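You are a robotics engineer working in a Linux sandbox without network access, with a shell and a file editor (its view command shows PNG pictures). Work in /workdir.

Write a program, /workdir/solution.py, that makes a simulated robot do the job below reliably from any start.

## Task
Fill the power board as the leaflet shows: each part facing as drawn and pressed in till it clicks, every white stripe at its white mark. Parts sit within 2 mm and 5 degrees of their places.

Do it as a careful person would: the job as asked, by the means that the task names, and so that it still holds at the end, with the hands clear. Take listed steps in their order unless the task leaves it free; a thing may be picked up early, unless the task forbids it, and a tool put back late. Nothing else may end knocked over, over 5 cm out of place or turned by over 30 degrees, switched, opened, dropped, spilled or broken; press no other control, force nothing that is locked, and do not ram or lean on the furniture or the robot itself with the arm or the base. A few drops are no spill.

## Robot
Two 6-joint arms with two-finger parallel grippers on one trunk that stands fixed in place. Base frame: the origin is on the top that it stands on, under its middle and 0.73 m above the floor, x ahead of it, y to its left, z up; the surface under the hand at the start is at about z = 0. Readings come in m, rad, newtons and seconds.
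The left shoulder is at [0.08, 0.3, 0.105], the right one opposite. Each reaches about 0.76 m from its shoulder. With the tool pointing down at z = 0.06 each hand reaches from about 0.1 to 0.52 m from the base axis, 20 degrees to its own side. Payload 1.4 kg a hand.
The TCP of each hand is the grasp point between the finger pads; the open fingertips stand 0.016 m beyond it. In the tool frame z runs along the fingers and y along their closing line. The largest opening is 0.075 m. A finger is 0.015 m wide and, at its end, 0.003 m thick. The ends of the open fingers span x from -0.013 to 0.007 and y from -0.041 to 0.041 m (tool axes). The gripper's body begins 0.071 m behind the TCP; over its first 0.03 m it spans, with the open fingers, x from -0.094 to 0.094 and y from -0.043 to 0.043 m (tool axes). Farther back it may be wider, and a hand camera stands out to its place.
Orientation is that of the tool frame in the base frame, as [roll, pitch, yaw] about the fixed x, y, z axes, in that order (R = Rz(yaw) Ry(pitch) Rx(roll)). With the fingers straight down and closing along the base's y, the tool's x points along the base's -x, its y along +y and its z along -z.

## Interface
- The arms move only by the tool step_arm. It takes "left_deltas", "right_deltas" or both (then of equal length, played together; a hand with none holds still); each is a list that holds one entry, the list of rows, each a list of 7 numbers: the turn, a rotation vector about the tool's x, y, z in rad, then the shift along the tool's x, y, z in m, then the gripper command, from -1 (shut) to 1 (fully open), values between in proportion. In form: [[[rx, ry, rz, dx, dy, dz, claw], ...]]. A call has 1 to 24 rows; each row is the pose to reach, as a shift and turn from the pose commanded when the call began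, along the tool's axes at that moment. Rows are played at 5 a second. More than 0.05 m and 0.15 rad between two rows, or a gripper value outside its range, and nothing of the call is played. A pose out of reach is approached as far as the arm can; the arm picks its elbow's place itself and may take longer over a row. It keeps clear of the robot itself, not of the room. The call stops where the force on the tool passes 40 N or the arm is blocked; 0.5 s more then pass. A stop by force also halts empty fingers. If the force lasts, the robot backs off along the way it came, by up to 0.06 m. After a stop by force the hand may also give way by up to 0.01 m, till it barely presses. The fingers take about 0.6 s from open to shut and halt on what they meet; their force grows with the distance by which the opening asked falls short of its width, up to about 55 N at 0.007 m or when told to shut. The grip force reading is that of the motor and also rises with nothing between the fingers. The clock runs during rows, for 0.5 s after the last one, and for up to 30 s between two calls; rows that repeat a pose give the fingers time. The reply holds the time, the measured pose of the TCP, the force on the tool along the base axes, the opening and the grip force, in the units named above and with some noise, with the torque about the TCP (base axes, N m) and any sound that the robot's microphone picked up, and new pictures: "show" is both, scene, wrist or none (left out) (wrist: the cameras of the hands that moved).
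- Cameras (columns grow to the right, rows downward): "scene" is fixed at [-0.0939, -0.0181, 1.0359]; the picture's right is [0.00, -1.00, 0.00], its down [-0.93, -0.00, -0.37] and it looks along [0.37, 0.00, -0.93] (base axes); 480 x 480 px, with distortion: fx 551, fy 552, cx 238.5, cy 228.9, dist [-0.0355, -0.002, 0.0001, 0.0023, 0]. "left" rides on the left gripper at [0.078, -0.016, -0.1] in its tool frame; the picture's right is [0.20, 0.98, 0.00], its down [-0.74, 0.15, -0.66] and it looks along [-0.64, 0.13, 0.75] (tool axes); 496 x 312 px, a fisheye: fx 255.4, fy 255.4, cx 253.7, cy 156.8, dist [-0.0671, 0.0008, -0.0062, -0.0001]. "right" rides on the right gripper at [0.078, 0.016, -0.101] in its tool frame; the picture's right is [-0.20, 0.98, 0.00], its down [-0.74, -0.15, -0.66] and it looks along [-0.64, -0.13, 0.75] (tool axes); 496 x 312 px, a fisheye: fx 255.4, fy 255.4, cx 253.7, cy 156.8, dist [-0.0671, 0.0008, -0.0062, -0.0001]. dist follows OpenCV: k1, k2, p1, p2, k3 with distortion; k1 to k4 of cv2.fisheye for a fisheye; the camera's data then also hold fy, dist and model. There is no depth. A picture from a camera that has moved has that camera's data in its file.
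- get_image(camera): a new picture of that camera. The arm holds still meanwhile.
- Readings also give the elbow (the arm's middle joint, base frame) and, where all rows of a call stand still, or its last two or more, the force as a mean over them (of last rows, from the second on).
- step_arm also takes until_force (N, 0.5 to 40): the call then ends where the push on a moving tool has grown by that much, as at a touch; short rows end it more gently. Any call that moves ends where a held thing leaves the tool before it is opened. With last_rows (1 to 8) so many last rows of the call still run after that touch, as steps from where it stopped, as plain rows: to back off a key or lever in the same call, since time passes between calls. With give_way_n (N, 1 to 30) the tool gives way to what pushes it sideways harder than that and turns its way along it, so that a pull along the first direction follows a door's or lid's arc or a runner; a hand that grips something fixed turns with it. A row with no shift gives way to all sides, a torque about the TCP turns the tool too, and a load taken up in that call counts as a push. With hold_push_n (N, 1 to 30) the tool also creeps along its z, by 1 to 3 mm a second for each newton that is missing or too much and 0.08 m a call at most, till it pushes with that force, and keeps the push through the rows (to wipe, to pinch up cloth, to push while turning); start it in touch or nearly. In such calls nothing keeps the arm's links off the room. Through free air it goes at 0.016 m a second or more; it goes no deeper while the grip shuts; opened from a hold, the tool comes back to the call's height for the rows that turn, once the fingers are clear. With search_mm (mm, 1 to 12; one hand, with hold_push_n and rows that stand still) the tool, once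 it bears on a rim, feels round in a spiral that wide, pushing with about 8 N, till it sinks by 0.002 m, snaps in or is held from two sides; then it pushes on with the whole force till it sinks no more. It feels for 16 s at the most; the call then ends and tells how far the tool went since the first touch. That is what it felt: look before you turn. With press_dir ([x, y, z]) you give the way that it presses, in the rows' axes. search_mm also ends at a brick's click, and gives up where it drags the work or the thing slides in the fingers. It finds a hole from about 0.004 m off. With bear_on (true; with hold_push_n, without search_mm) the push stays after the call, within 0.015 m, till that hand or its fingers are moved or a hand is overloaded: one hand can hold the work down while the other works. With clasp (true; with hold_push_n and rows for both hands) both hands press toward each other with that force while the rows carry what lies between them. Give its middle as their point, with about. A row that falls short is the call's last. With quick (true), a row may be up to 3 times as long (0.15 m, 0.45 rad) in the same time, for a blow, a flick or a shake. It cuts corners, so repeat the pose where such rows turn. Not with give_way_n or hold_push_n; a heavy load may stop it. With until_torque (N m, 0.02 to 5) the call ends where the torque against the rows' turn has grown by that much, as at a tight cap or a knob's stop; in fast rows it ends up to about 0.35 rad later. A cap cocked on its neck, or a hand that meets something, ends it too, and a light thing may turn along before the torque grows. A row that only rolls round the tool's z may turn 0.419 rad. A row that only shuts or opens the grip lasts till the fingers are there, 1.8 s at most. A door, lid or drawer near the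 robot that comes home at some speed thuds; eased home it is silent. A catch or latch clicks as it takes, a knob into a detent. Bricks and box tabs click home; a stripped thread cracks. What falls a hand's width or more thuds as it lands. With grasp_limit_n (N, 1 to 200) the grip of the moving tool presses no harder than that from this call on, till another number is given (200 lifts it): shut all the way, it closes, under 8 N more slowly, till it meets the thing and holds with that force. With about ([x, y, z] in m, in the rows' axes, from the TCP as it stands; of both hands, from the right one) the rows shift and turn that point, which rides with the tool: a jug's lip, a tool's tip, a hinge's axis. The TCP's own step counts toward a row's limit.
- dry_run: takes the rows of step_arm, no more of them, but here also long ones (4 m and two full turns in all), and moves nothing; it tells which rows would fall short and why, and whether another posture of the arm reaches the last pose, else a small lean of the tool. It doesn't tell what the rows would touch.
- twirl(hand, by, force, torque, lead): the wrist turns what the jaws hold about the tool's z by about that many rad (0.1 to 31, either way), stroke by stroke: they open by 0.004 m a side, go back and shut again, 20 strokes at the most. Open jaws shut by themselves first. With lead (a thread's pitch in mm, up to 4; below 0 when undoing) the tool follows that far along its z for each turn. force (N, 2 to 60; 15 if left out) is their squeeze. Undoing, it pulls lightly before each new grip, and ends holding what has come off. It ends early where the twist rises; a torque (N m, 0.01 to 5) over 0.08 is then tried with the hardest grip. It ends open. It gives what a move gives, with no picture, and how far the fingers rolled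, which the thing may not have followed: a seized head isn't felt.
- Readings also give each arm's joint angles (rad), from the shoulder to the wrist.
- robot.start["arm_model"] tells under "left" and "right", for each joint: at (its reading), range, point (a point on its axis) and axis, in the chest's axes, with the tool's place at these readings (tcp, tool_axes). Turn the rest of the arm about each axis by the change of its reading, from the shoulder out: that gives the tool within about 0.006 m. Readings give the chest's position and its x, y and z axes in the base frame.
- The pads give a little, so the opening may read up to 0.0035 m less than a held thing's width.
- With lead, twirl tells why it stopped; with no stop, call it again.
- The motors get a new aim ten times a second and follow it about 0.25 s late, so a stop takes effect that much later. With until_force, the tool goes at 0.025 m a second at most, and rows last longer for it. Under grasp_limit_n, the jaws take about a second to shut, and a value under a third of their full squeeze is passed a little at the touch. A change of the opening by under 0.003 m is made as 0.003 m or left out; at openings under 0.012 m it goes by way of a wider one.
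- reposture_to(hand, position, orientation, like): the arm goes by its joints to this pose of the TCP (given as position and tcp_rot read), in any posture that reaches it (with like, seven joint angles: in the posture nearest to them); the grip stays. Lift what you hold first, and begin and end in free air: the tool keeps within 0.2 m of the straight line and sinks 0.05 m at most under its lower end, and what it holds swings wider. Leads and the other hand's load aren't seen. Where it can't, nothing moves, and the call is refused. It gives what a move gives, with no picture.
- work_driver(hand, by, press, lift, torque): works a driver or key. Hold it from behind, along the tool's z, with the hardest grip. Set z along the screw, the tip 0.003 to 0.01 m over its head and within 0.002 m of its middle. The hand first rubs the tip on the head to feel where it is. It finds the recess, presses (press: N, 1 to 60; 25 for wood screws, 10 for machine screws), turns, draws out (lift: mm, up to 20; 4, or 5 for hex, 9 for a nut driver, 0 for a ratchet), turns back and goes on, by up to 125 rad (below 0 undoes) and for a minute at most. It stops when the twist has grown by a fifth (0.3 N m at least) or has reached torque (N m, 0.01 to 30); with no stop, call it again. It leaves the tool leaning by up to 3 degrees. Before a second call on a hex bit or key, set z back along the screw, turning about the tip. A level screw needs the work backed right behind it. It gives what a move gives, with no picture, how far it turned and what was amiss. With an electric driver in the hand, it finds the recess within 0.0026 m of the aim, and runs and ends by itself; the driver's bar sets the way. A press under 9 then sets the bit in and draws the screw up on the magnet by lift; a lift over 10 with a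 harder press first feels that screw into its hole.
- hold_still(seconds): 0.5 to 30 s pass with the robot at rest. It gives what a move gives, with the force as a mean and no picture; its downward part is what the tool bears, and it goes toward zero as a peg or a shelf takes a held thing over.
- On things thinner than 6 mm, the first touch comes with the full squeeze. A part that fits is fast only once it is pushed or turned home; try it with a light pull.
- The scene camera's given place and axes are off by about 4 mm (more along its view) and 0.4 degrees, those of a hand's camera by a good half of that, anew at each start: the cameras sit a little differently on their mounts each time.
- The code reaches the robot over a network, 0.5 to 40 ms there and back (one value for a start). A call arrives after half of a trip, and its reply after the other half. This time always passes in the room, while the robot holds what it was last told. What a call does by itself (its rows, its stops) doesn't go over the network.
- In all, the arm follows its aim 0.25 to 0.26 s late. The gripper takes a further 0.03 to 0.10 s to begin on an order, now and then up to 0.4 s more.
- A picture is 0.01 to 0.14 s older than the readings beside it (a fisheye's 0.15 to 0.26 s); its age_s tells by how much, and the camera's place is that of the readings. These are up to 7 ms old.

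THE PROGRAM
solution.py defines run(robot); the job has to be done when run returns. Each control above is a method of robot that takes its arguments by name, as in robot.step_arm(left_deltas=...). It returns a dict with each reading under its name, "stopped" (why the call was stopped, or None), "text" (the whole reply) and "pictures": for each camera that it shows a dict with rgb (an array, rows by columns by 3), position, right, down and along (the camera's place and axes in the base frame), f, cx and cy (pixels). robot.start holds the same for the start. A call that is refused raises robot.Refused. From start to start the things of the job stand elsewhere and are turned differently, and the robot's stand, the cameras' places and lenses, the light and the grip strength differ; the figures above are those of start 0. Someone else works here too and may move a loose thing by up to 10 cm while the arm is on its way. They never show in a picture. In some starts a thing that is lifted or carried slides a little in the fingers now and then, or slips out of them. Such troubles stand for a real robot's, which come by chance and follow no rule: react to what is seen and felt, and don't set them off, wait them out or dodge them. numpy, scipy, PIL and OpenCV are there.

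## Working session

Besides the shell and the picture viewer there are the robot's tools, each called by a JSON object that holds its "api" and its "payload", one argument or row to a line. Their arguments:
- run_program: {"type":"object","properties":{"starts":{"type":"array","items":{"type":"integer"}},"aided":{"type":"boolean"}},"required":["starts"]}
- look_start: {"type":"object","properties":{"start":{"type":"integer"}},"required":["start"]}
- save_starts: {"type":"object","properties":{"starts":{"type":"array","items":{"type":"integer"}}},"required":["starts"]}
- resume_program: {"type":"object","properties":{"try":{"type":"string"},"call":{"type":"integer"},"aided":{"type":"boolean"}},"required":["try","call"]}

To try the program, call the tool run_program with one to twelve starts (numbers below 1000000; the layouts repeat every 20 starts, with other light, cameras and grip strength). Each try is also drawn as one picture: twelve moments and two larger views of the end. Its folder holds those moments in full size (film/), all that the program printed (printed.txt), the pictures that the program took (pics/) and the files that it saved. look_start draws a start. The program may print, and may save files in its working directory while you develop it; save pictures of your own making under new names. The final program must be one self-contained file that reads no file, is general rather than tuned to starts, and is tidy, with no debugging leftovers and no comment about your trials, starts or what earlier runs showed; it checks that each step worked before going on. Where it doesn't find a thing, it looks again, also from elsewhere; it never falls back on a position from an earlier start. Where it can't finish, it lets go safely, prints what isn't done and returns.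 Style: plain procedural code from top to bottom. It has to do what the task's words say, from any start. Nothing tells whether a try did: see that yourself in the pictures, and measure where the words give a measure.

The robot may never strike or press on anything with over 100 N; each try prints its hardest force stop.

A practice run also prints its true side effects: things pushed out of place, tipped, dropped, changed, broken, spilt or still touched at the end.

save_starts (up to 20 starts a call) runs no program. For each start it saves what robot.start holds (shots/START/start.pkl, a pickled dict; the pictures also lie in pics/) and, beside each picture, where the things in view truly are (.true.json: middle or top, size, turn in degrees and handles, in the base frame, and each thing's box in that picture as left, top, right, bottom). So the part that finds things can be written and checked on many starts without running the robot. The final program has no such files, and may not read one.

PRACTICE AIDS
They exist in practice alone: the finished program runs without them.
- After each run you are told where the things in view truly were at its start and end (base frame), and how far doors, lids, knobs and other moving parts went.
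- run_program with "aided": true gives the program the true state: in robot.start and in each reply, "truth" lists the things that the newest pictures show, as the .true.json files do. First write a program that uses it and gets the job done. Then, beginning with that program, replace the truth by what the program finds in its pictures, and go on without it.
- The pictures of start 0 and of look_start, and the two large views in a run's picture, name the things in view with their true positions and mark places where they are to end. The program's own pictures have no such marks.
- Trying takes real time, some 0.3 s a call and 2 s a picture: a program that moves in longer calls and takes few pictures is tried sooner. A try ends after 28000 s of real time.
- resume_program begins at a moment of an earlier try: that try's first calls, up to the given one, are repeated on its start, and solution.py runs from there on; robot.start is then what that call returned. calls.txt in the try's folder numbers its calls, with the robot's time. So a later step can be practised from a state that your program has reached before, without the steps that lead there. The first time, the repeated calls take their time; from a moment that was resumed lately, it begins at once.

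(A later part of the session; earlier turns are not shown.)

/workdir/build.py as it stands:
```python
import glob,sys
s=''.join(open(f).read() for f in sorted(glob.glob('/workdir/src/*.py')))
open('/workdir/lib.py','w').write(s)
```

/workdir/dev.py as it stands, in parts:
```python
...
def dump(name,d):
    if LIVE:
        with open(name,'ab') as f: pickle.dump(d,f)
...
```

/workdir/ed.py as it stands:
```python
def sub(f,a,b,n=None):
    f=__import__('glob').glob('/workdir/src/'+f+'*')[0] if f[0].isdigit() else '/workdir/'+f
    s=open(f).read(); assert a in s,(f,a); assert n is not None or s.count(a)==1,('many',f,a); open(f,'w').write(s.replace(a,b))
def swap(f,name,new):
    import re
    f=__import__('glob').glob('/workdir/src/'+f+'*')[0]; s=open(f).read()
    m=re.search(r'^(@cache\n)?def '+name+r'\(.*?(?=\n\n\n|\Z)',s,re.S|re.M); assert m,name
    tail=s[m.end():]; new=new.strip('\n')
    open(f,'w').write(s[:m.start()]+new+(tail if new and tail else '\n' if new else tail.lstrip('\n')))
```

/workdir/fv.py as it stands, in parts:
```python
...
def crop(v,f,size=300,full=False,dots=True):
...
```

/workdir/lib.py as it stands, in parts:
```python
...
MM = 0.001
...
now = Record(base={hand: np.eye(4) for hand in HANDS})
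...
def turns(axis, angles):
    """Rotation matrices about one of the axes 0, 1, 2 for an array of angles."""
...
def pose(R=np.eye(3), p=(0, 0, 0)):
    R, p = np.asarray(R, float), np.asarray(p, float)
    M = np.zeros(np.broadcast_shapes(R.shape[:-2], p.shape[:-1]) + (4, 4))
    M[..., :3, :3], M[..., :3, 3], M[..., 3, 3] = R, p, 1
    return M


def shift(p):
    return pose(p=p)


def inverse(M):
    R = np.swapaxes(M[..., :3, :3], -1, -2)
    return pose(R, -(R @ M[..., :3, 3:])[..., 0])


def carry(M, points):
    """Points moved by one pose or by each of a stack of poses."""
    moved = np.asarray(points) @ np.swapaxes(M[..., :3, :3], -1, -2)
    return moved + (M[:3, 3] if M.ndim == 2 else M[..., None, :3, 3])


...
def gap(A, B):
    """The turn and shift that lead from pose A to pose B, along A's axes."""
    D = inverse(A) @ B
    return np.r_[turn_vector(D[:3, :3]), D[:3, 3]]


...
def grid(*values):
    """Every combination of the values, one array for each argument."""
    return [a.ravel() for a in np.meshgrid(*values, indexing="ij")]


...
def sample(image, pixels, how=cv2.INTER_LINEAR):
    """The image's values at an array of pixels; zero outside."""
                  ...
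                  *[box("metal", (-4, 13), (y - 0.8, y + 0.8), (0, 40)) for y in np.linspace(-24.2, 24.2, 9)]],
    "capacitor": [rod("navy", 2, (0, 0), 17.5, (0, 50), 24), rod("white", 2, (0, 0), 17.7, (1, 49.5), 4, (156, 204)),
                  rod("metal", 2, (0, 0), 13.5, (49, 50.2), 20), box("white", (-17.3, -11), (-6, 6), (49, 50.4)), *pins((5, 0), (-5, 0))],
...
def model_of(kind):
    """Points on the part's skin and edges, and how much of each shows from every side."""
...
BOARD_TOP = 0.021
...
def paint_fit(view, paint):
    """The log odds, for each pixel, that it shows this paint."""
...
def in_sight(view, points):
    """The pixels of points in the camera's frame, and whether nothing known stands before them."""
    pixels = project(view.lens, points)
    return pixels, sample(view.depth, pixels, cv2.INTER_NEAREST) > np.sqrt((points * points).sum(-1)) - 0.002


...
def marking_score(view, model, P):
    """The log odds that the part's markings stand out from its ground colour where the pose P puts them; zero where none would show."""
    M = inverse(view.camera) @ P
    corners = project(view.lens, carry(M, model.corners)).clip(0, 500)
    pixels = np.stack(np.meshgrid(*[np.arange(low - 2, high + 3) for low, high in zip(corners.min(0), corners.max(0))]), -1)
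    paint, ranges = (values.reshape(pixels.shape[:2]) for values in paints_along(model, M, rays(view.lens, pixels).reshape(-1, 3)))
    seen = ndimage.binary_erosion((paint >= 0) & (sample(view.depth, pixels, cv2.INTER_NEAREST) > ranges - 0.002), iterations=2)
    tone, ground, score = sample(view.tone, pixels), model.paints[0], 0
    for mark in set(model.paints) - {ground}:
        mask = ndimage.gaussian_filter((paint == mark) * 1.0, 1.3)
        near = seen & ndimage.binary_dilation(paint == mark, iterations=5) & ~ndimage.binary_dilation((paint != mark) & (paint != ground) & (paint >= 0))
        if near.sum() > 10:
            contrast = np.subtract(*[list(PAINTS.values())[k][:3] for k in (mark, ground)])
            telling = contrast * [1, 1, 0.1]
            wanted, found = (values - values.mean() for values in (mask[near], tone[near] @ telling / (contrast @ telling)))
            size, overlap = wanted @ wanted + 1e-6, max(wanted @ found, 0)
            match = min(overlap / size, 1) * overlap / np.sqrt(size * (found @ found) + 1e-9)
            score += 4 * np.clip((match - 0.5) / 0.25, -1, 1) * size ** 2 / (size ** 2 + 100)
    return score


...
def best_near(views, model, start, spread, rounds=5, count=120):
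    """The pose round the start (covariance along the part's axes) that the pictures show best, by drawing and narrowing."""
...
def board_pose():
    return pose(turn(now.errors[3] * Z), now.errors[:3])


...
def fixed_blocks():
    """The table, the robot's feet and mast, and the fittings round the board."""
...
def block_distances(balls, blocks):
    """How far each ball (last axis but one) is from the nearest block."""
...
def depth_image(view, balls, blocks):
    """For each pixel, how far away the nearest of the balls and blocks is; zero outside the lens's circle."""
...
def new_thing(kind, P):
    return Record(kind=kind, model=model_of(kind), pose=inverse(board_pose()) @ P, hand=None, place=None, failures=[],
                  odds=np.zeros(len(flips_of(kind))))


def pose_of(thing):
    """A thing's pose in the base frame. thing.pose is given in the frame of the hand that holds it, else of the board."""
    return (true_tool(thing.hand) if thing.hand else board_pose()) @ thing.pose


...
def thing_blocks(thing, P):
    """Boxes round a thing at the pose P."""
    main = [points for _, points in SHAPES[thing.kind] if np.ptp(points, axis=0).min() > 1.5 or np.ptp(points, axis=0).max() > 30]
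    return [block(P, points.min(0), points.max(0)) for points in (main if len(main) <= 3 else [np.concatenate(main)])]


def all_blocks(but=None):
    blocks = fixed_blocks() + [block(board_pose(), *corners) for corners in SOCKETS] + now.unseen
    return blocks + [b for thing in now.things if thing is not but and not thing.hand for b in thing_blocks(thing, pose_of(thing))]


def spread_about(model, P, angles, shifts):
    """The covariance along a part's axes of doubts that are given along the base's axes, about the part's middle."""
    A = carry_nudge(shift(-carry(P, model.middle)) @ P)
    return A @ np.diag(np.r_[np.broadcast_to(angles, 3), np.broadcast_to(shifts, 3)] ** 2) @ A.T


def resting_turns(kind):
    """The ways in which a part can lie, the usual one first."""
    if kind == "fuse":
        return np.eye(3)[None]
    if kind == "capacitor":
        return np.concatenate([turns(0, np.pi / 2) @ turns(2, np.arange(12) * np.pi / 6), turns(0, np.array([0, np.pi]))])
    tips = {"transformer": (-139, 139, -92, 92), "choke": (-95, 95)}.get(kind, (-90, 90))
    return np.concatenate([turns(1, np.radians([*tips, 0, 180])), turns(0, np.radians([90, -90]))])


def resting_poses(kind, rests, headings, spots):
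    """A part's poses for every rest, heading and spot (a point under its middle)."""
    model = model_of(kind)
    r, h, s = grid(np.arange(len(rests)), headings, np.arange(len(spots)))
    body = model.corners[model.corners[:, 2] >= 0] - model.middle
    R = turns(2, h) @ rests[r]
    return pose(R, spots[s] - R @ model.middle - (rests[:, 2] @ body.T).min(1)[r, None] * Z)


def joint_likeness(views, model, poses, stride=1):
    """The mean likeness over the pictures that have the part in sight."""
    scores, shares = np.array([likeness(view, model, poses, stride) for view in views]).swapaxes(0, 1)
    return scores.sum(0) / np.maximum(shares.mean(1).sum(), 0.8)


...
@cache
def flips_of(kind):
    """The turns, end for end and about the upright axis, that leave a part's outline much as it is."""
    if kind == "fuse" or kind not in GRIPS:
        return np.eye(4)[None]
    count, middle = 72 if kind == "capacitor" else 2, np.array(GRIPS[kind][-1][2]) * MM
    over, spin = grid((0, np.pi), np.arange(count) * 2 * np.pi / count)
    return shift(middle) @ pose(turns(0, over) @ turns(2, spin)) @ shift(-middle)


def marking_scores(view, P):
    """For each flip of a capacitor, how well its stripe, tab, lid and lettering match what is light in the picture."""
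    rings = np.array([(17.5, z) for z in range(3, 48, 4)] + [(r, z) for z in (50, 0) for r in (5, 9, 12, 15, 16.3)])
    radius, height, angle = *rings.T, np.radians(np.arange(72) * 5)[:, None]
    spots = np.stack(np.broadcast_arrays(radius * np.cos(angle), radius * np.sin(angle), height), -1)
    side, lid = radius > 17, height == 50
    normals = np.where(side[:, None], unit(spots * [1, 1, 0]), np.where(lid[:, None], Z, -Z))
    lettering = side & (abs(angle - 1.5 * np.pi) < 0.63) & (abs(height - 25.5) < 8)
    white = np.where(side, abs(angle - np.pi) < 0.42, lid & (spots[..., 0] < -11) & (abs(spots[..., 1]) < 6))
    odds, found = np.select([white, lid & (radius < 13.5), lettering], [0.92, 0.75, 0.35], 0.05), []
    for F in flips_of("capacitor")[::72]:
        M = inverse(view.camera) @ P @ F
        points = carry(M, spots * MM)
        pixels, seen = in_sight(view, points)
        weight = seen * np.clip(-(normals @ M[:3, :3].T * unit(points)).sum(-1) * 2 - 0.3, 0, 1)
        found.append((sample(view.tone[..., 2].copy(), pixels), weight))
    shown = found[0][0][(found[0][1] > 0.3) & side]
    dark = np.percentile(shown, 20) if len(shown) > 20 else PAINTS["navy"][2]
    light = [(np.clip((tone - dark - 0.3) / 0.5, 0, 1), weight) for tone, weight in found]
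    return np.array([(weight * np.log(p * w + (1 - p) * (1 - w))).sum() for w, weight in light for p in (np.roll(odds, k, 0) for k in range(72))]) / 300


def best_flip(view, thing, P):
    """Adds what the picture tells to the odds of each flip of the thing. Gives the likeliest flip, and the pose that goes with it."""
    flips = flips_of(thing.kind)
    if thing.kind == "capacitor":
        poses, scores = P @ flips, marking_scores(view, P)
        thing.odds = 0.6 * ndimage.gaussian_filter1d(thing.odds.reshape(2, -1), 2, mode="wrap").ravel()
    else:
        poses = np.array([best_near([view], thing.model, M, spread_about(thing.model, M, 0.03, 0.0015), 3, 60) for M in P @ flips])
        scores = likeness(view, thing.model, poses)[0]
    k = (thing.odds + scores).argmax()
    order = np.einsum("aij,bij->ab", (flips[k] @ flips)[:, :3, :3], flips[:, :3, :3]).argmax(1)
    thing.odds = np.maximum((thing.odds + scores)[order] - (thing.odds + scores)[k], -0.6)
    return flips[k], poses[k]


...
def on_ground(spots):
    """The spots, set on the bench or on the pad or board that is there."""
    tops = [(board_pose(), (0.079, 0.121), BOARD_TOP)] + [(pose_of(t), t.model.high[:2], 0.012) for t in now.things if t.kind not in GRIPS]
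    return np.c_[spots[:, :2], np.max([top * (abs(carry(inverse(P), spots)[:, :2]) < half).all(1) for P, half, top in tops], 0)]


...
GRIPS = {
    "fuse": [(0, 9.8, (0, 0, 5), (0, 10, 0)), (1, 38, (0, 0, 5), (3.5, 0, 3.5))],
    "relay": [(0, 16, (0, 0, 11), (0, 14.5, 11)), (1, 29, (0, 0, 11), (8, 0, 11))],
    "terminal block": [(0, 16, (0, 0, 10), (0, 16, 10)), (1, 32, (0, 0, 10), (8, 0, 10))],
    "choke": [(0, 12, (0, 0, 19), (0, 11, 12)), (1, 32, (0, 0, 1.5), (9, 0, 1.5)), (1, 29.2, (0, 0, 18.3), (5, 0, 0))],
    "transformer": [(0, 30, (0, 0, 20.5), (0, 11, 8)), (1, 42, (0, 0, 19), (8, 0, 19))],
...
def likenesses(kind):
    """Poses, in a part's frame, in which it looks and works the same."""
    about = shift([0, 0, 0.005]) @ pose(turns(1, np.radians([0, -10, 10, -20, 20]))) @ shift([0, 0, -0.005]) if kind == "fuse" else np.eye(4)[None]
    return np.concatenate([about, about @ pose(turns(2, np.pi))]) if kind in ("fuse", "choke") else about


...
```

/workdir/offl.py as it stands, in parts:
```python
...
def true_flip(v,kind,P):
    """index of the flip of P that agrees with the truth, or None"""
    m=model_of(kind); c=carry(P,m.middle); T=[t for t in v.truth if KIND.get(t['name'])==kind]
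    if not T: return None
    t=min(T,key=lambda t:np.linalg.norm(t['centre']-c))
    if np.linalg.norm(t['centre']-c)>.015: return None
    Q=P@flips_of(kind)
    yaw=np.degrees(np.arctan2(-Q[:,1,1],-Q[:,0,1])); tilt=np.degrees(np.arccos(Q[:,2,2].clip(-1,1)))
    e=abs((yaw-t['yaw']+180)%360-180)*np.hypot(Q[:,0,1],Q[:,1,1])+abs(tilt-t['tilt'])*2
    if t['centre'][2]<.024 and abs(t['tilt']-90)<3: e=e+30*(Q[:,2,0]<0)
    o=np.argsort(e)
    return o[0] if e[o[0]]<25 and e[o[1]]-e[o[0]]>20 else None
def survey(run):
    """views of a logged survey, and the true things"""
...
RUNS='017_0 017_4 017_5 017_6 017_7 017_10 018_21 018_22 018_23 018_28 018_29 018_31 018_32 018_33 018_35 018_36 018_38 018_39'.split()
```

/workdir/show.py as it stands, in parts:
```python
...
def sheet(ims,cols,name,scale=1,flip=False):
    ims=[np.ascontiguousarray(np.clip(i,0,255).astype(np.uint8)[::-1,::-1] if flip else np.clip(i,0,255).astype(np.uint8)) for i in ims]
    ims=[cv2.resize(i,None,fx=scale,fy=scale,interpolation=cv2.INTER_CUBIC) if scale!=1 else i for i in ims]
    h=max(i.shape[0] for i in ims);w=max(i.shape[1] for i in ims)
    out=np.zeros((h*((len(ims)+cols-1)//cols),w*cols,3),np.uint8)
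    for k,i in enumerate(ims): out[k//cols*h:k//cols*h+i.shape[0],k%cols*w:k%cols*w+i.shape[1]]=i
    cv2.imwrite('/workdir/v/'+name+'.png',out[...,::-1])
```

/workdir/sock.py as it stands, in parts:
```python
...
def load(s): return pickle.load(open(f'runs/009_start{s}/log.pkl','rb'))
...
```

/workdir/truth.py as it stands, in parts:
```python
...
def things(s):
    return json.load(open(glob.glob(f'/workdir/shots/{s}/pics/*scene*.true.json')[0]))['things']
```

```bash
cd /workdir && cat > /tmp/a.py <<'E'
from offl import *
import time,sys,collections
def hints2(views, kind, paints, height, wp, wb, r1, r2, kf):
    step, size = 0.004, model_of(kind).size
    xs, ys = np.arange(0.02, 0.66, step), now.errors[1] + np.arange(-0.48, 0.48, step)
    spots = on_ground(np.stack(grid(xs, ys, [0]), -1)) * [1, 1, kind in GRIPS]
    sums = np.zeros((2, len(spots)))
    for view in views:
        points = carry(inverse(view.camera), spots + height * MM * Z)
        pixels, seen = in_sight(view, points)
        weight = seen * np.minimum(0.25 / np.linalg.norm(points, axis=1), 1) ** 2
        sums += [weight * sample(wp*np.max([paint_fit(view, paint) for paint in paints],0) + wb * view.busy, pixels), weight]
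    near, far = ((total - 0.1) / (weight + 0.1) for total, weight in (
        ndimage.gaussian_filter(sums.reshape(2, len(xs), -1), (0, radius / step, radius / step)) for radius in (r1 * size, r2 * size)))
    worth = (near - kf * far).ravel() - 9 * (block_distances(np.c_[spots + height * MM * Z, np.zeros(len(spots))], all_blocks()) < -0.001)
    tops = np.flatnonzero(worth == ndimage.maximum_filter(worth.reshape(len(xs), -1), int(0.5 * size / step) + 1).ravel())
    tops = tops[np.argsort(-worth[tops])]
    return spots[tops], worth[tops]
TR={'pink pad':[(['pink'],12,1,0,.25,.6,0),(['pink'],12,1,0,.2,.6,.5)],'grey pad':[(['slate'],12,1,0,.25,.6,0),(['slate'],12,1,0,.2,.6,.5)],
 'transformer':[(['yellow','black'],22,1,0,.17,.45,.5),(['yellow','black'],22,1,.5,.17,.45,.5),(['yellow'],22,1,.5,.13,.45,.5)],
 'rectifier':[(['metal'],18,1,1,.17,.45,.5),(['metal'],18,.3,1,.17,.45,.5),(['metal','black'],18,1,1,.17,.45,.5),(['metal','black'],18,1,.5,.17,.45,.5)],
 'fuse':[(['cream'],7,1,1,.13,.45,.7),(['cream'],7,1,.5,.1,.3,.7),(['cream'],7,1,0,.08,.25,1),(['cream','metal'],7,1,.5,.13,.45,.7)],
 'choke':[(['winding'],11,1,.5,.17,.45,.5)],'control card':[(['red'],10,1,.5,.17,.45,.5)]}
R=collections.defaultdict(list)
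for run in RUNS[int(sys.argv[1])::2]:
    views,truth=survey(run)
    for v in views: v.depth=depth_image(v,v.balls,fixed_blocks()[1:])
    for kind in CUES:
        T=[t for t in truth if t.kind==kind]
        for i,a in enumerate(TR.get(kind,[])):
            spots,worth=hints2(views,kind,*a)
            for t in T:
                d=np.linalg.norm(spots[:,:2]-t.c[:2],axis=1); k=np.flatnonzero(d<(.025 if kind in GRIPS else .06))
                R[kind,i].append(f"{k[0]}/{d[k[0]]*1000:.0f}" if len(k) else 'X')
        for t in T: now.things.append(new_thing(kind,t.P))
        if kind in GRIPS:
          for v in views: v.depth=np.minimum(v.depth,depth_image(v,np.zeros((0,4)),[b for t in now.things[-len(T):] for b in thing_blocks(t,pose_of(t))]))
for k,r in R.items(): print(k,*r)
E
for i in 0 1; do OMP_NUM_THREADS=1 OPENBLAS_NUM_THREADS=1 PYTHONPATH=.:$PYTHONPATH python /tmp/a.py $i > /tmp/o$i & done; wait; paste -d' ' /tmp/o0 <(cut -d')' -f2 /tmp/o1)
```

```text
('pink pad', 0) 0/23 0/7 0/5 0/13 0/6 0/9 0/9 0/5 0/17  0/2 0/6 0/13 0/10 0/10 0/6 0/5 0/9 0/12
('pink pad', 1) 0/31 0/3 0/16 0/13 0/4 0/9 0/15 0/5 0/13  0/6 0/6 0/9 0/10 0/14 0/5 0/5 0/9 0/6
('grey pad', 0) 0/15 0/22 0/14 0/9 0/26 0/27 0/26 0/18 0/23  0/14 0/21 0/21 0/25 0/20 0/21 0/24 0/13 0/32
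('grey pad', 1) 0/17 0/25 0/23 0/13 0/29 0/21 0/21 0/21 0/25  0/17 0/25 0/21 0/34 0/18 0/22 0/25 0/17 0/32
('control card', 0) 0/14 0/12 0/23 0/15 0/12 0/9 0/6 0/9 0/3  0/6 0/5 0/9 0/12 0/14 0/6 0/14 0/12 0/13
('transformer', 0) 0/8 0/3 0/8 0/4 0/4 0/2 0/3 0/3 0/7  0/9 0/7 1/8 0/3 0/6 0/2 0/5 0/7 0/6
('transformer', 1) 0/6 0/3 0/13 0/4 1/4 0/2 0/7 0/3 0/7  0/9 0/7 5/15 0/3 0/6 0/2 0/7 0/7 0/9
('transformer', 2) 1/14 0/9 0/14 0/12 0/13 0/3 4/15 0/5 0/12  0/14 0/7 63/24 0/2 0/6 1/15 0/10 0/12 0/14
('choke', 0) 0/1 0/11 0/1 0/5 0/4 0/4 0/3 0/4 0/5  0/2 0/2 0/4 0/4 0/3 0/2 0/4 0/5 0/6
('rectifier', 0) 0/3 0/5 0/2 0/8 0/3 0/14 0/3 0/6 0/1  0/5 0/9 0/4 0/3 0/6 0/3 0/4 0/5 0/5
('rectifier', 1) 0/3 0/5 0/2 3/2 1/3 5/13 0/5 0/6 0/1  0/6 0/6 1/4 0/3 0/6 0/3 0/4 0/5 0/5
('rectifier', 2) 1/8 1/5 0/2 8/4 2/3 X 1/5 2/8 0/1  0/6 1/9 1/4 0/3 0/6 0/2 0/4 1/7 1/5
('rectifier', 3) 2/8 2/7 0/4 7/8 2/3 4/23 2/8 3/11 0/1  0/6 1/11 6/4 0/6 0/6 2/2 0/6 2/10 1/8
('fuse', 0) 1/1 0/2 1/1 0/2 1/3 0/3 0/3 1/0 0/3 1/3 1/1 0/2 0/1 1/2 1/3 0/2 0/4 1/2  1/2 0/4 0/1 1/2 0/2 1/3 0/2 1/2 0/2 1/3 1/1 0/1 1/4 0/1 1/2 0/2 1/1 0/2
('fuse', 1) 1/1 0/2 1/1 0/2 1/3 0/3 0/3 1/0 0/3 1/3 1/1 0/4 0/5 1/2 1/3 0/2 0/4 1/2  1/2 0/4 0/1 1/2 0/2 1/3 0/2 1/2 0/2 1/4 0/1 1/5 1/4 0/1 1/2 0/2 0/1 1/2
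('fuse', 2) 1/1 0/2 1/1 0/2 0/3 1/3 1/5 0/0 0/3 1/3 1/4 0/4 0/5 1/2 1/3 0/2 0/4 1/3  1/2 0/4 0/1 1/2 0/2 1/3 0/2 1/2 0/2 1/4 0/1 1/5 0/4 1/1 1/2 0/2 0/1 1/2
('fuse', 3) 0/4 1/2 0/1 3/6 3/1 0/1 3/3 2/0 0/3 1/3 1/1 0/4 2/5 1/2 1/3 0/2 1/4 0/5  1/2 0/4 0/1 1/2 1/2 0/3 1/2 0/2 0/2 1/4 1/1 0/5 3/4 0/1 2/2 1/2 0/1 1/2
```

```bash
cd /workdir && cat > src/47_finding.py <<'E'


# ---------------------------------------------------------------- finding the things

# What gives each thing away: its paints, their height over the ground (mm), and how much fine pattern counts. The most striking come first.
CUES = {"pink pad": (["pink"], 12, 0), "grey pad": (["slate"], 12, 0), "relay": (["blue"], 11, 0), "terminal block": (["orange"], 11, 0),
        "control card": (["red"], 10, 0), "choke": (["winding"], 11, 0.5), "capacitor": (["navy"], 22, 0),
        "transformer": (["yellow", "black"], 22, 0), "rectifier": (["metal"], 18, 1), "fuse": (["cream"], 7, 1)}


def on_ground(spots):
    """The spots, set on the bench or on the pad or board that is there."""
    tops = [(board_pose(), (0.079, 0.121), BOARD_TOP)] + [(pose_of(t), t.model.high[:2], 0.012) for t in now.things if t.kind not in GRIPS]
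    return np.c_[spots[:, :2], np.max([top * (abs(carry(inverse(P), spots)[:, :2]) < half).all(1) for P, half, top in tops], 0)]


def sharpness(view, spots):
    """The pixels of the spots, and how well the picture shows each."""
    points = carry(inverse(view.camera), spots)
    pixels, seen = in_sight(view, points)
    return pixels, seen * np.minimum(0.25 / np.linalg.norm(points, axis=1), 1.3) ** 2


def hints(views, kind):
    """The spots at which the pictures agree most on a patch of this thing's paints, the likeliest first."""
    step, (paints, height, pattern), size = 0.004, CUES[kind], model_of(kind).size
    xs, ys = np.arange(0.02, 0.66, step), now.errors[1] + np.arange(-0.48, 0.48, step)
    spots = on_ground(np.stack(grid(xs, ys, [0]), -1)) * [1, 1, kind in GRIPS]
    sums = np.zeros((2, len(spots)))
    for view in views:
        pixels, weight = sharpness(view, spots + height * MM * Z)
        sums += [weight * sample(np.max([paint_fit(view, paint) for paint in paints], 0) + pattern * view.busy, pixels), weight]
    radii = np.array([0.17, 0.45] if kind in GRIPS else [0.25, 0.9]) * size / step
    near, far = ((total - 0.1) / (weight + 0.1) for total, weight in (ndimage.gaussian_filter(sums.reshape(2, len(xs), -1), (0, r, r)) for r in radii))
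    worth = (near - 0.5 * far).ravel() - 9 * (block_distances(np.c_[spots + height * MM * Z, np.zeros(len(spots))], all_blocks()) < -0.001)
    tops = np.flatnonzero((worth == ndimage.maximum_filter(worth.reshape(len(xs), -1), int(0.5 * size / step) + 1).ravel()) & (worth > 0))
    return spots[tops[np.argsort(-worth[tops])]]


def resting_turns(kind):
    """The ways in which a thing can lie."""
    if kind == "fuse" or kind not in GRIPS:
        return np.eye(3)[None]
    if kind == "capacitor":
        return np.concatenate([turns(0, np.pi / 2) @ turns(2, np.arange(8) * np.pi / 4), turns(0, np.array([0, np.pi]))])
    tips = {"transformer": (-139, 139, -92, 92), "choke": (-95, 95)}.get(kind, (-90, 90))
    return np.concatenate([turns(1, np.radians([*tips, 0, 180])), turns(0, np.radians([90, -90]))])


def resting_poses(kind, spots):
    """A thing's poses for every rest and heading, with its middle over each of the spots."""
    model, rests = model_of(kind), resting_turns(kind)
    r, heading, s = grid(np.arange(len(rests)), np.arange(12 if len(rests) == 1 else 24) * np.pi / 12, np.arange(len(spots)))
    body = model.corners[model.corners[:, 2] >= 0] - model.middle
    R = turns(2, heading) @ rests[r]
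    return pose(R, spots[s] - R @ model.middle - (rests[:, 2] @ body.T).min(1)[r, None] * Z)


def locate(views, kind, spot):
    """The likeness and the pose of a thing that lies near the spot."""
    model, found = model_of(kind), []
    step, lean = (max(0.12 * model.size, 0.005), 0.09) if kind in GRIPS else (0.015, 0.002)
    steps = np.arange(-2, 3) * step if kind not in GRIPS or kind == "control card" else np.arange(-1, 2) * step
    poses = resting_poses(kind, spot + np.stack(grid(steps, steps, [0]), -1))
    scores = np.concatenate([joint_likeness(views, model, some, 4) for some in np.array_split(poses, len(poses) // 1500 + 1)])
    for _ in range(5):
        P = poses[scores.argmax()]
        scores[np.einsum("nij,ij->n", poses[:, :3, :3], P[:3, :3]) > 2.7] -= 0.3
        P = best_near(views, model, P, spread_about(model, P, (lean, lean, 0.12), (0.6 * step, 0.6 * step, 0.035 * lean)), 4, 80)
        found.append((joint_likeness(views, model, P[None])[0], P))
    P = max(found, key=lambda pair: pair[0])[1]
    P = best_near(views, model, P, spread_about(model, P, (1.5 * lean, 1.5 * lean, 0.06), (0.003, 0.003, 0.03 * lean)))
    return max(found + [(joint_likeness(views, model, P[None])[0], P)], key=lambda pair: pair[0])


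def best_views(views, kind, spot):
    """The few pictures that show the most of a thing at the spot."""
    around = spot + CUES[kind][1] * MM * Z + np.stack(grid((-1, 0, 1), (-1, 0, 1), [0]), -1) * 0.25 * model_of(kind).size
    worth = np.array([sharpness(view, around)[1].mean() for view in views])
    return [views[k] for k in np.argsort(-worth)[:4] if worth[k] >= 0.25 * worth.max()]
E
cat > /tmp/e.py <<'E'
from ed import *
for f in ('resting_turns','resting_poses','locate'): swap('40',f,'')
swap('45','marking_scores','')
swap('45','flips_of','''@cache
def flips_of(kind):
    """The turns, end for end and about the upright axis, that leave a part's outline much as it is."""
    if kind == "fuse" or kind not in GRIPS:
        return np.eye(4)[None]
    count, middle = {"capacitor": 36, "choke": 1}.get(kind, 2), np.array(GRIPS[kind][-1][2]) * MM
    over, spin = grid((0, np.pi), np.arange(count) * 2 * np.pi / count)
    return shift(middle) @ pose(turns(0, over) @ turns(2, spin)) @ shift(-middle)''')
swap('45','best_flip','''def best_flip(views, thing, P):
    """Adds what the pictures tell to the odds of each flip of the thing. Gives the likeliest flip, and the pose that goes with it."""
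    flips, model = flips_of(thing.kind), thing.model
    poses = P @ flips
    if 1 < len(flips) <= 4:
        poses = [best_near(views, model, M, spread_about(model, M, 0.03, 0.0015), 3, 60) for M in poses]
    odds = 0.7 * thing.odds + [sum(marking_score(view, model, M) for view in views) for M in poses]
    k = (odds + 0.5 * (np.arange(len(odds)) == 0) * (len(odds) <= 4)).argmax()
    order = np.einsum("aij,bij->ab", (flips[k] @ flips)[:, :3, :3], flips[:, :3, :3]).argmax(1)
    thing.odds = np.maximum(odds[order] - odds[k], -7)
    return flips[k], poses[k]''')
sub('45','best_flip(view, thing, P)','best_flip([view], thing, P)')
sub('15','''score += 4 * np.clip((match - 0.5) / 0.25, -1, 1) *''','''score += 4.5 * np.tanh((match - 0.5) / 0.3) *''')
E
PYTHONPATH=. python /tmp/e.py; python build.py; cat > /tmp/a.py <<'E'
from offl import *
import time,sys,collections,fv
ims=[]
for run in RUNS[int(sys.argv[1])::2]:
    views,truth=survey(run); out=[]; t0=time.time()
    for v in views: v.depth=depth_image(v,v.balls,fixed_blocks()[1:])
    for kind in CUES:
        T=[t for t in truth if t.kind==kind]; r=[]; res=[]
        for spot in hints(views,kind)[:len(T)+1]:
            vs=best_views(views,kind,spot); score,P=locate(vs,kind,spot); m=model_of(kind)
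            t=min(T,key=lambda t:np.linalg.norm(t.c-carry(P,m.middle))); d=np.linalg.norm((t.c-carry(P,m.middle))[:3 if kind in GRIPS else 2])
            if d>.025: r.append(f"[{score:.2f}]"); continue
            th=new_thing(kind,P); th.odds=2.*((P@flips_of(kind))[:,2,0]>.3)*(kind!='capacitor'); F,P=best_flip(vs,th,P); res.append(new_thing(kind,P))
            S=likenesses(kind) if kind in GRIPS else pose(turns(2,np.array([0,np.pi])))
            a=min(np.linalg.norm(gap(t.P@s,P)[:3]) for s in S) if kind not in('fuse','capacitor') else np.arccos(abs(P[:3,1]@t.P[:3,1])) if kind=='fuse' else np.arccos(P[2,2])-np.radians(t.t['tilt'])
            r.append(f"{score:.2f}/{d*1000:.0f}/{np.degrees(a):.0f}")
            if kind in GRIPS and (abs(a)>.2 or d>.007 or score<.45): im=fv.crop(vs[0].raw|dict(camera=vs[0].camera),dict(kind=kind,P=P),200); cv2.putText(im,f"{run} {r[-1]}",(2,12),0,.42,(255,255,0)); ims.append(im)
        now.things+=res
        for v in views: v.depth=np.minimum(v.depth,depth_image(v,np.zeros((0,4)),[b for t in res for b in thing_blocks(t,pose_of(t))]))
        out.append(kind[:3]+' '+','.join(r))
    print(run,*out,f'{time.time()-t0:.0f}s',flush=True)
pickle.dump(ims,open(f'/tmp/ims{sys.argv[1]}.pkl','wb'))
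E
cat > two.sh <<'E'
#!/bin/bash
for i in 0 1; do OMP_NUM_THREADS=1 OPENBLAS_NUM_THREADS=1 PYTHONPATH=.:$PYTHONPATH python $1 $i $2 > /tmp/o$i 2>&1 & done; wait; cat /tmp/o0 /tmp/o1
E
chmod +x two.sh; ./two.sh /tmp/a.py; python -c "
import pickle,show
show.sheet((pickle.load(open('/tmp/ims0.pkl','rb'))+pickle.load(open('/tmp/ims1.pkl','rb')))[:40],8,'a')"
```

```text
017_0 pin 0.80/0/0 gre 1.11/1/0 rel 1.17/2/4,1.22/1/11 ter 0.86/3/94 con 1.03/1/1 cho 1.18/1/5,[0.47] cap 1.12/1/0,1.31/4/1,1.09/1/-1 tra 0.92/2/1,[0.27] rec 0.73/3/12,[0.43] fus 0.66/2/12,0.82/1/7,[0.50] 13s
017_5 pin 0.90/0/1 gre 1.20/2/0 rel 1.09/2/3,1.11/1/2 ter 1.13/3/86 con 1.41/0/1 cho 1.03/6/7,[0.54] cap 1.11/5/-1,0.97/1/3,1.24/3/0,[0.16] tra 0.95/2/3,[0.73] rec 0.63/5/180,[0.52] fus 0.82/3/2,0.79/1/4,[0.41] 16s
017_7 pin 0.99/1/0 gre 1.05/2/0,[0.24] rel 1.17/7/5,1.18/1/3 ter 1.18/3/8,[0.10] con 0.78/13/7 cho 1.00/1/2,[0.51] cap 1.03/1/-1,0.76/1/3,1.08/1/0,[-0.01] tra 0.99/0/1,[0.42] rec 0.87/3/4,[0.43] fus 0.85/2/1,0.91/1/2,[0.48] 16s
018_21 pin 0.92/1/0 gre 1.16/0/0 rel 1.16/5/12,1.07/6/1,[0.78] ter 1.02/1/2,[0.05] con 1.33/1/2 cho 1.03/1/5,[0.45] cap 1.27/1/1,1.10/1/1,1.04/5/-1,[0.03] tra 1.07/2/5,[0.37] rec 0.45/8/180,[0.38] fus [0.69],[0.50],0.92/1/2 16s
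018_23 pin 0.94/1/0 gre 0.97/1/0 rel 1.29/1/5,1.01/2/7,[0.72] ter 0.94/2/5 con 1.26/1/6 cho 1.19/2/4,[0.40] cap 1.08/3/-1,0.80/2/1,0.97/3/1,[0.32] tra [0.23],0.73/0/1 rec 0.62/10/86,[0.55] fus 1.00/0/5,[0.55],0.72/1/1 21s
018_29 pin 0.84/1/0 gre 0.99/1/0 rel 1.05/2/2,1.08/1/2,[0.68] ter 1.04/2/9,[-0.04] con 1.39/1/1 cho 0.92/2/8,[0.52] cap 1.05/7/-1,1.25/6/-3,1.13/5/-2,[0.57] tra 1.16/1/4,[0.54] rec 0.72/4/14,[0.57] fus 0.85/1/1,0.78/1/4,[0.38] 17s
018_32 pin 0.93/1/0 gre 1.02/1/0 rel 1.21/1/4,0.85/2/1 ter 1.15/3/177,[-0.02] con 1.27/2/7 cho 0.96/2/2,[0.35] cap 1.20/3/-2,0.86/2/2,0.93/1/-2,[0.14] tra 0.77/1/2,[0.51] rec 0.77/2/2,[0.41] fus [0.45],[0.69],0.96/1/2 16s
018_35 pin 0.82/1/0 gre 0.98/0/0 rel 1.18/1/2,1.21/2/6 ter 1.04/2/6 con 1.29/1/2 cho 1.12/1/6,[0.52] cap 1.22/4/1,1.10/3/1,0.83/3/-6,[0.05] tra 1.11/1/4,[0.43] rec [0.40],0.73/2/2 fus 0.95/1/2,[0.49],[0.48] 16s
018_38 pin 0.91/1/0 gre 0.90/1/0 rel 1.04/6/3,1.01/5/2,[0.19] ter 1.23/1/2 con 1.41/1/6 cho 1.08/1/4,[0.61] cap 1.39/2/2,0.98/0/-1,1.38/8/3,[0.34] tra 0.97/1/2,[0.52] rec 0.70/2/9,[0.57] fus 0.88/2/4,[0.54],0.78/2/2 16s
017_4 pin 0.99/0/0 gre 0.99/1/0 rel 1.30/2/6,1.40/1/12,[0.85] ter 1.15/1/5,[0.18] con 1.41/1/4 cho 0.79/1/20,[0.64] cap 1.24/1/1,0.49/13/85,0.80/1/-0,[0.04] tra 0.89/3/3,[0.46] rec 0.65/7/9,[0.53] fus [0.36],0.72/2/2,0.84/1/1 15s
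017_6 pin 1.01/0/0 gre 1.23/1/0 rel 1.19/2/3,0.87/4/6,[0.95] ter 1.25/3/4 con 1.08/1/1 cho 1.01/1/8,[0.64] cap 1.25/1/0,0.82/1/1,1.03/2/3,[0.37] tra 0.99/1/2,[0.74] rec 0.62/4/4,[0.46] fus 1.00/2/5,[0.60],[0.53] 15s
017_10 pin 1.00/1/0 gre 1.18/0/0,[0.33] rel 1.18/2/8,1.14/2/5,[0.86] ter 0.78/2/4 con 1.23/1/3 cho 1.13/1/7,[0.45] cap 1.10/3/2,1.12/1/-1,0.98/4/4,[0.09] tra [0.70],0.67/1/4 rec 0.71/3/4,[0.50] fus 0.66/2/17,0.68/1/14,[0.46] 15s
018_22 pin 0.86/0/0 gre 0.88/1/0 rel 1.21/1/3,1.08/6/5 ter 1.05/1/6 con 0.89/1/4 cho 1.01/1/1,[0.57] cap 1.02/1/-1,1.12/2/-3,0.85/1/-3,[0.24] tra 0.82/1/4,[0.37] rec 0.80/1/3,[0.43] fus 0.91/1/0,[0.44],0.89/1/1 15s
018_28 pin 0.86/1/0 gre 1.18/1/0 rel 1.19/6/4,1.06/1/3,[0.36] ter 1.22/1/4 con 1.29/1/2 cho 0.99/2/1,[0.47] cap 1.24/6/-2,0.98/3/-0,0.65/2/1,[0.16] tra 1.05/1/2,[0.71] rec 0.87/0/1,[0.66] fus 0.47/3/18,[0.46],0.96/1/2 17s
018_31 pin 0.91/1/0 gre 0.96/1/1 rel 1.06/4/178,1.13/0/6,[0.64] ter 1.18/2/2,[0.08] con 1.45/2/13 cho 0.84/7/114,[0.48] cap 1.04/3/-2,0.86/1/-1,0.89/2/1,[0.48] tra 1.17/1/2,[0.53] rec 0.77/1/5,[0.54] fus 0.73/2/8,[0.36],0.76/2/6 22s
018_33 pin 0.81/0/0 gre 1.09/2/1 rel 1.26/1/4,1.13/1/5,[0.83] ter 1.17/4/175 con 1.25/1/2 cho 0.98/1/7,[0.64] cap 1.25/1/-2,1.18/1/1,1.14/1/1,[0.21] tra 0.85/0/2,[0.64] rec 0.87/3/14,[0.54] fus 0.77/2/3,0.73/1/4,[0.40] 16s
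018_36 pin 0.89/1/0 gre 0.95/1/1 rel 1.20/1/2,1.21/5/5,[0.61] ter 1.16/4/179 con 0.97/1/1 cho 1.15/2/1,[0.65] cap 1.23/1/0,0.96/0/3,1.04/1/0 tra 0.92/0/4,[0.89] rec 0.70/1/7,[0.46] fus [0.66],0.66/1/11,0.75/1/5 16s
018_39 pin 0.89/2/0 gre 0.77/25/0 rel 1.20/5/5,1.00/1/4,[0.98] ter 0.93/5/178 con 1.09/1/2 cho 1.05/4/172,[0.65] cap 1.24/3/3,0.97/4/-3,1.08/1/-1,[0.43] tra 0.81/1/2,[0.53] rec 0.75/1/5,[0.61] fus 0.94/1/10,0.81/2/3,[0.38] 20s
```

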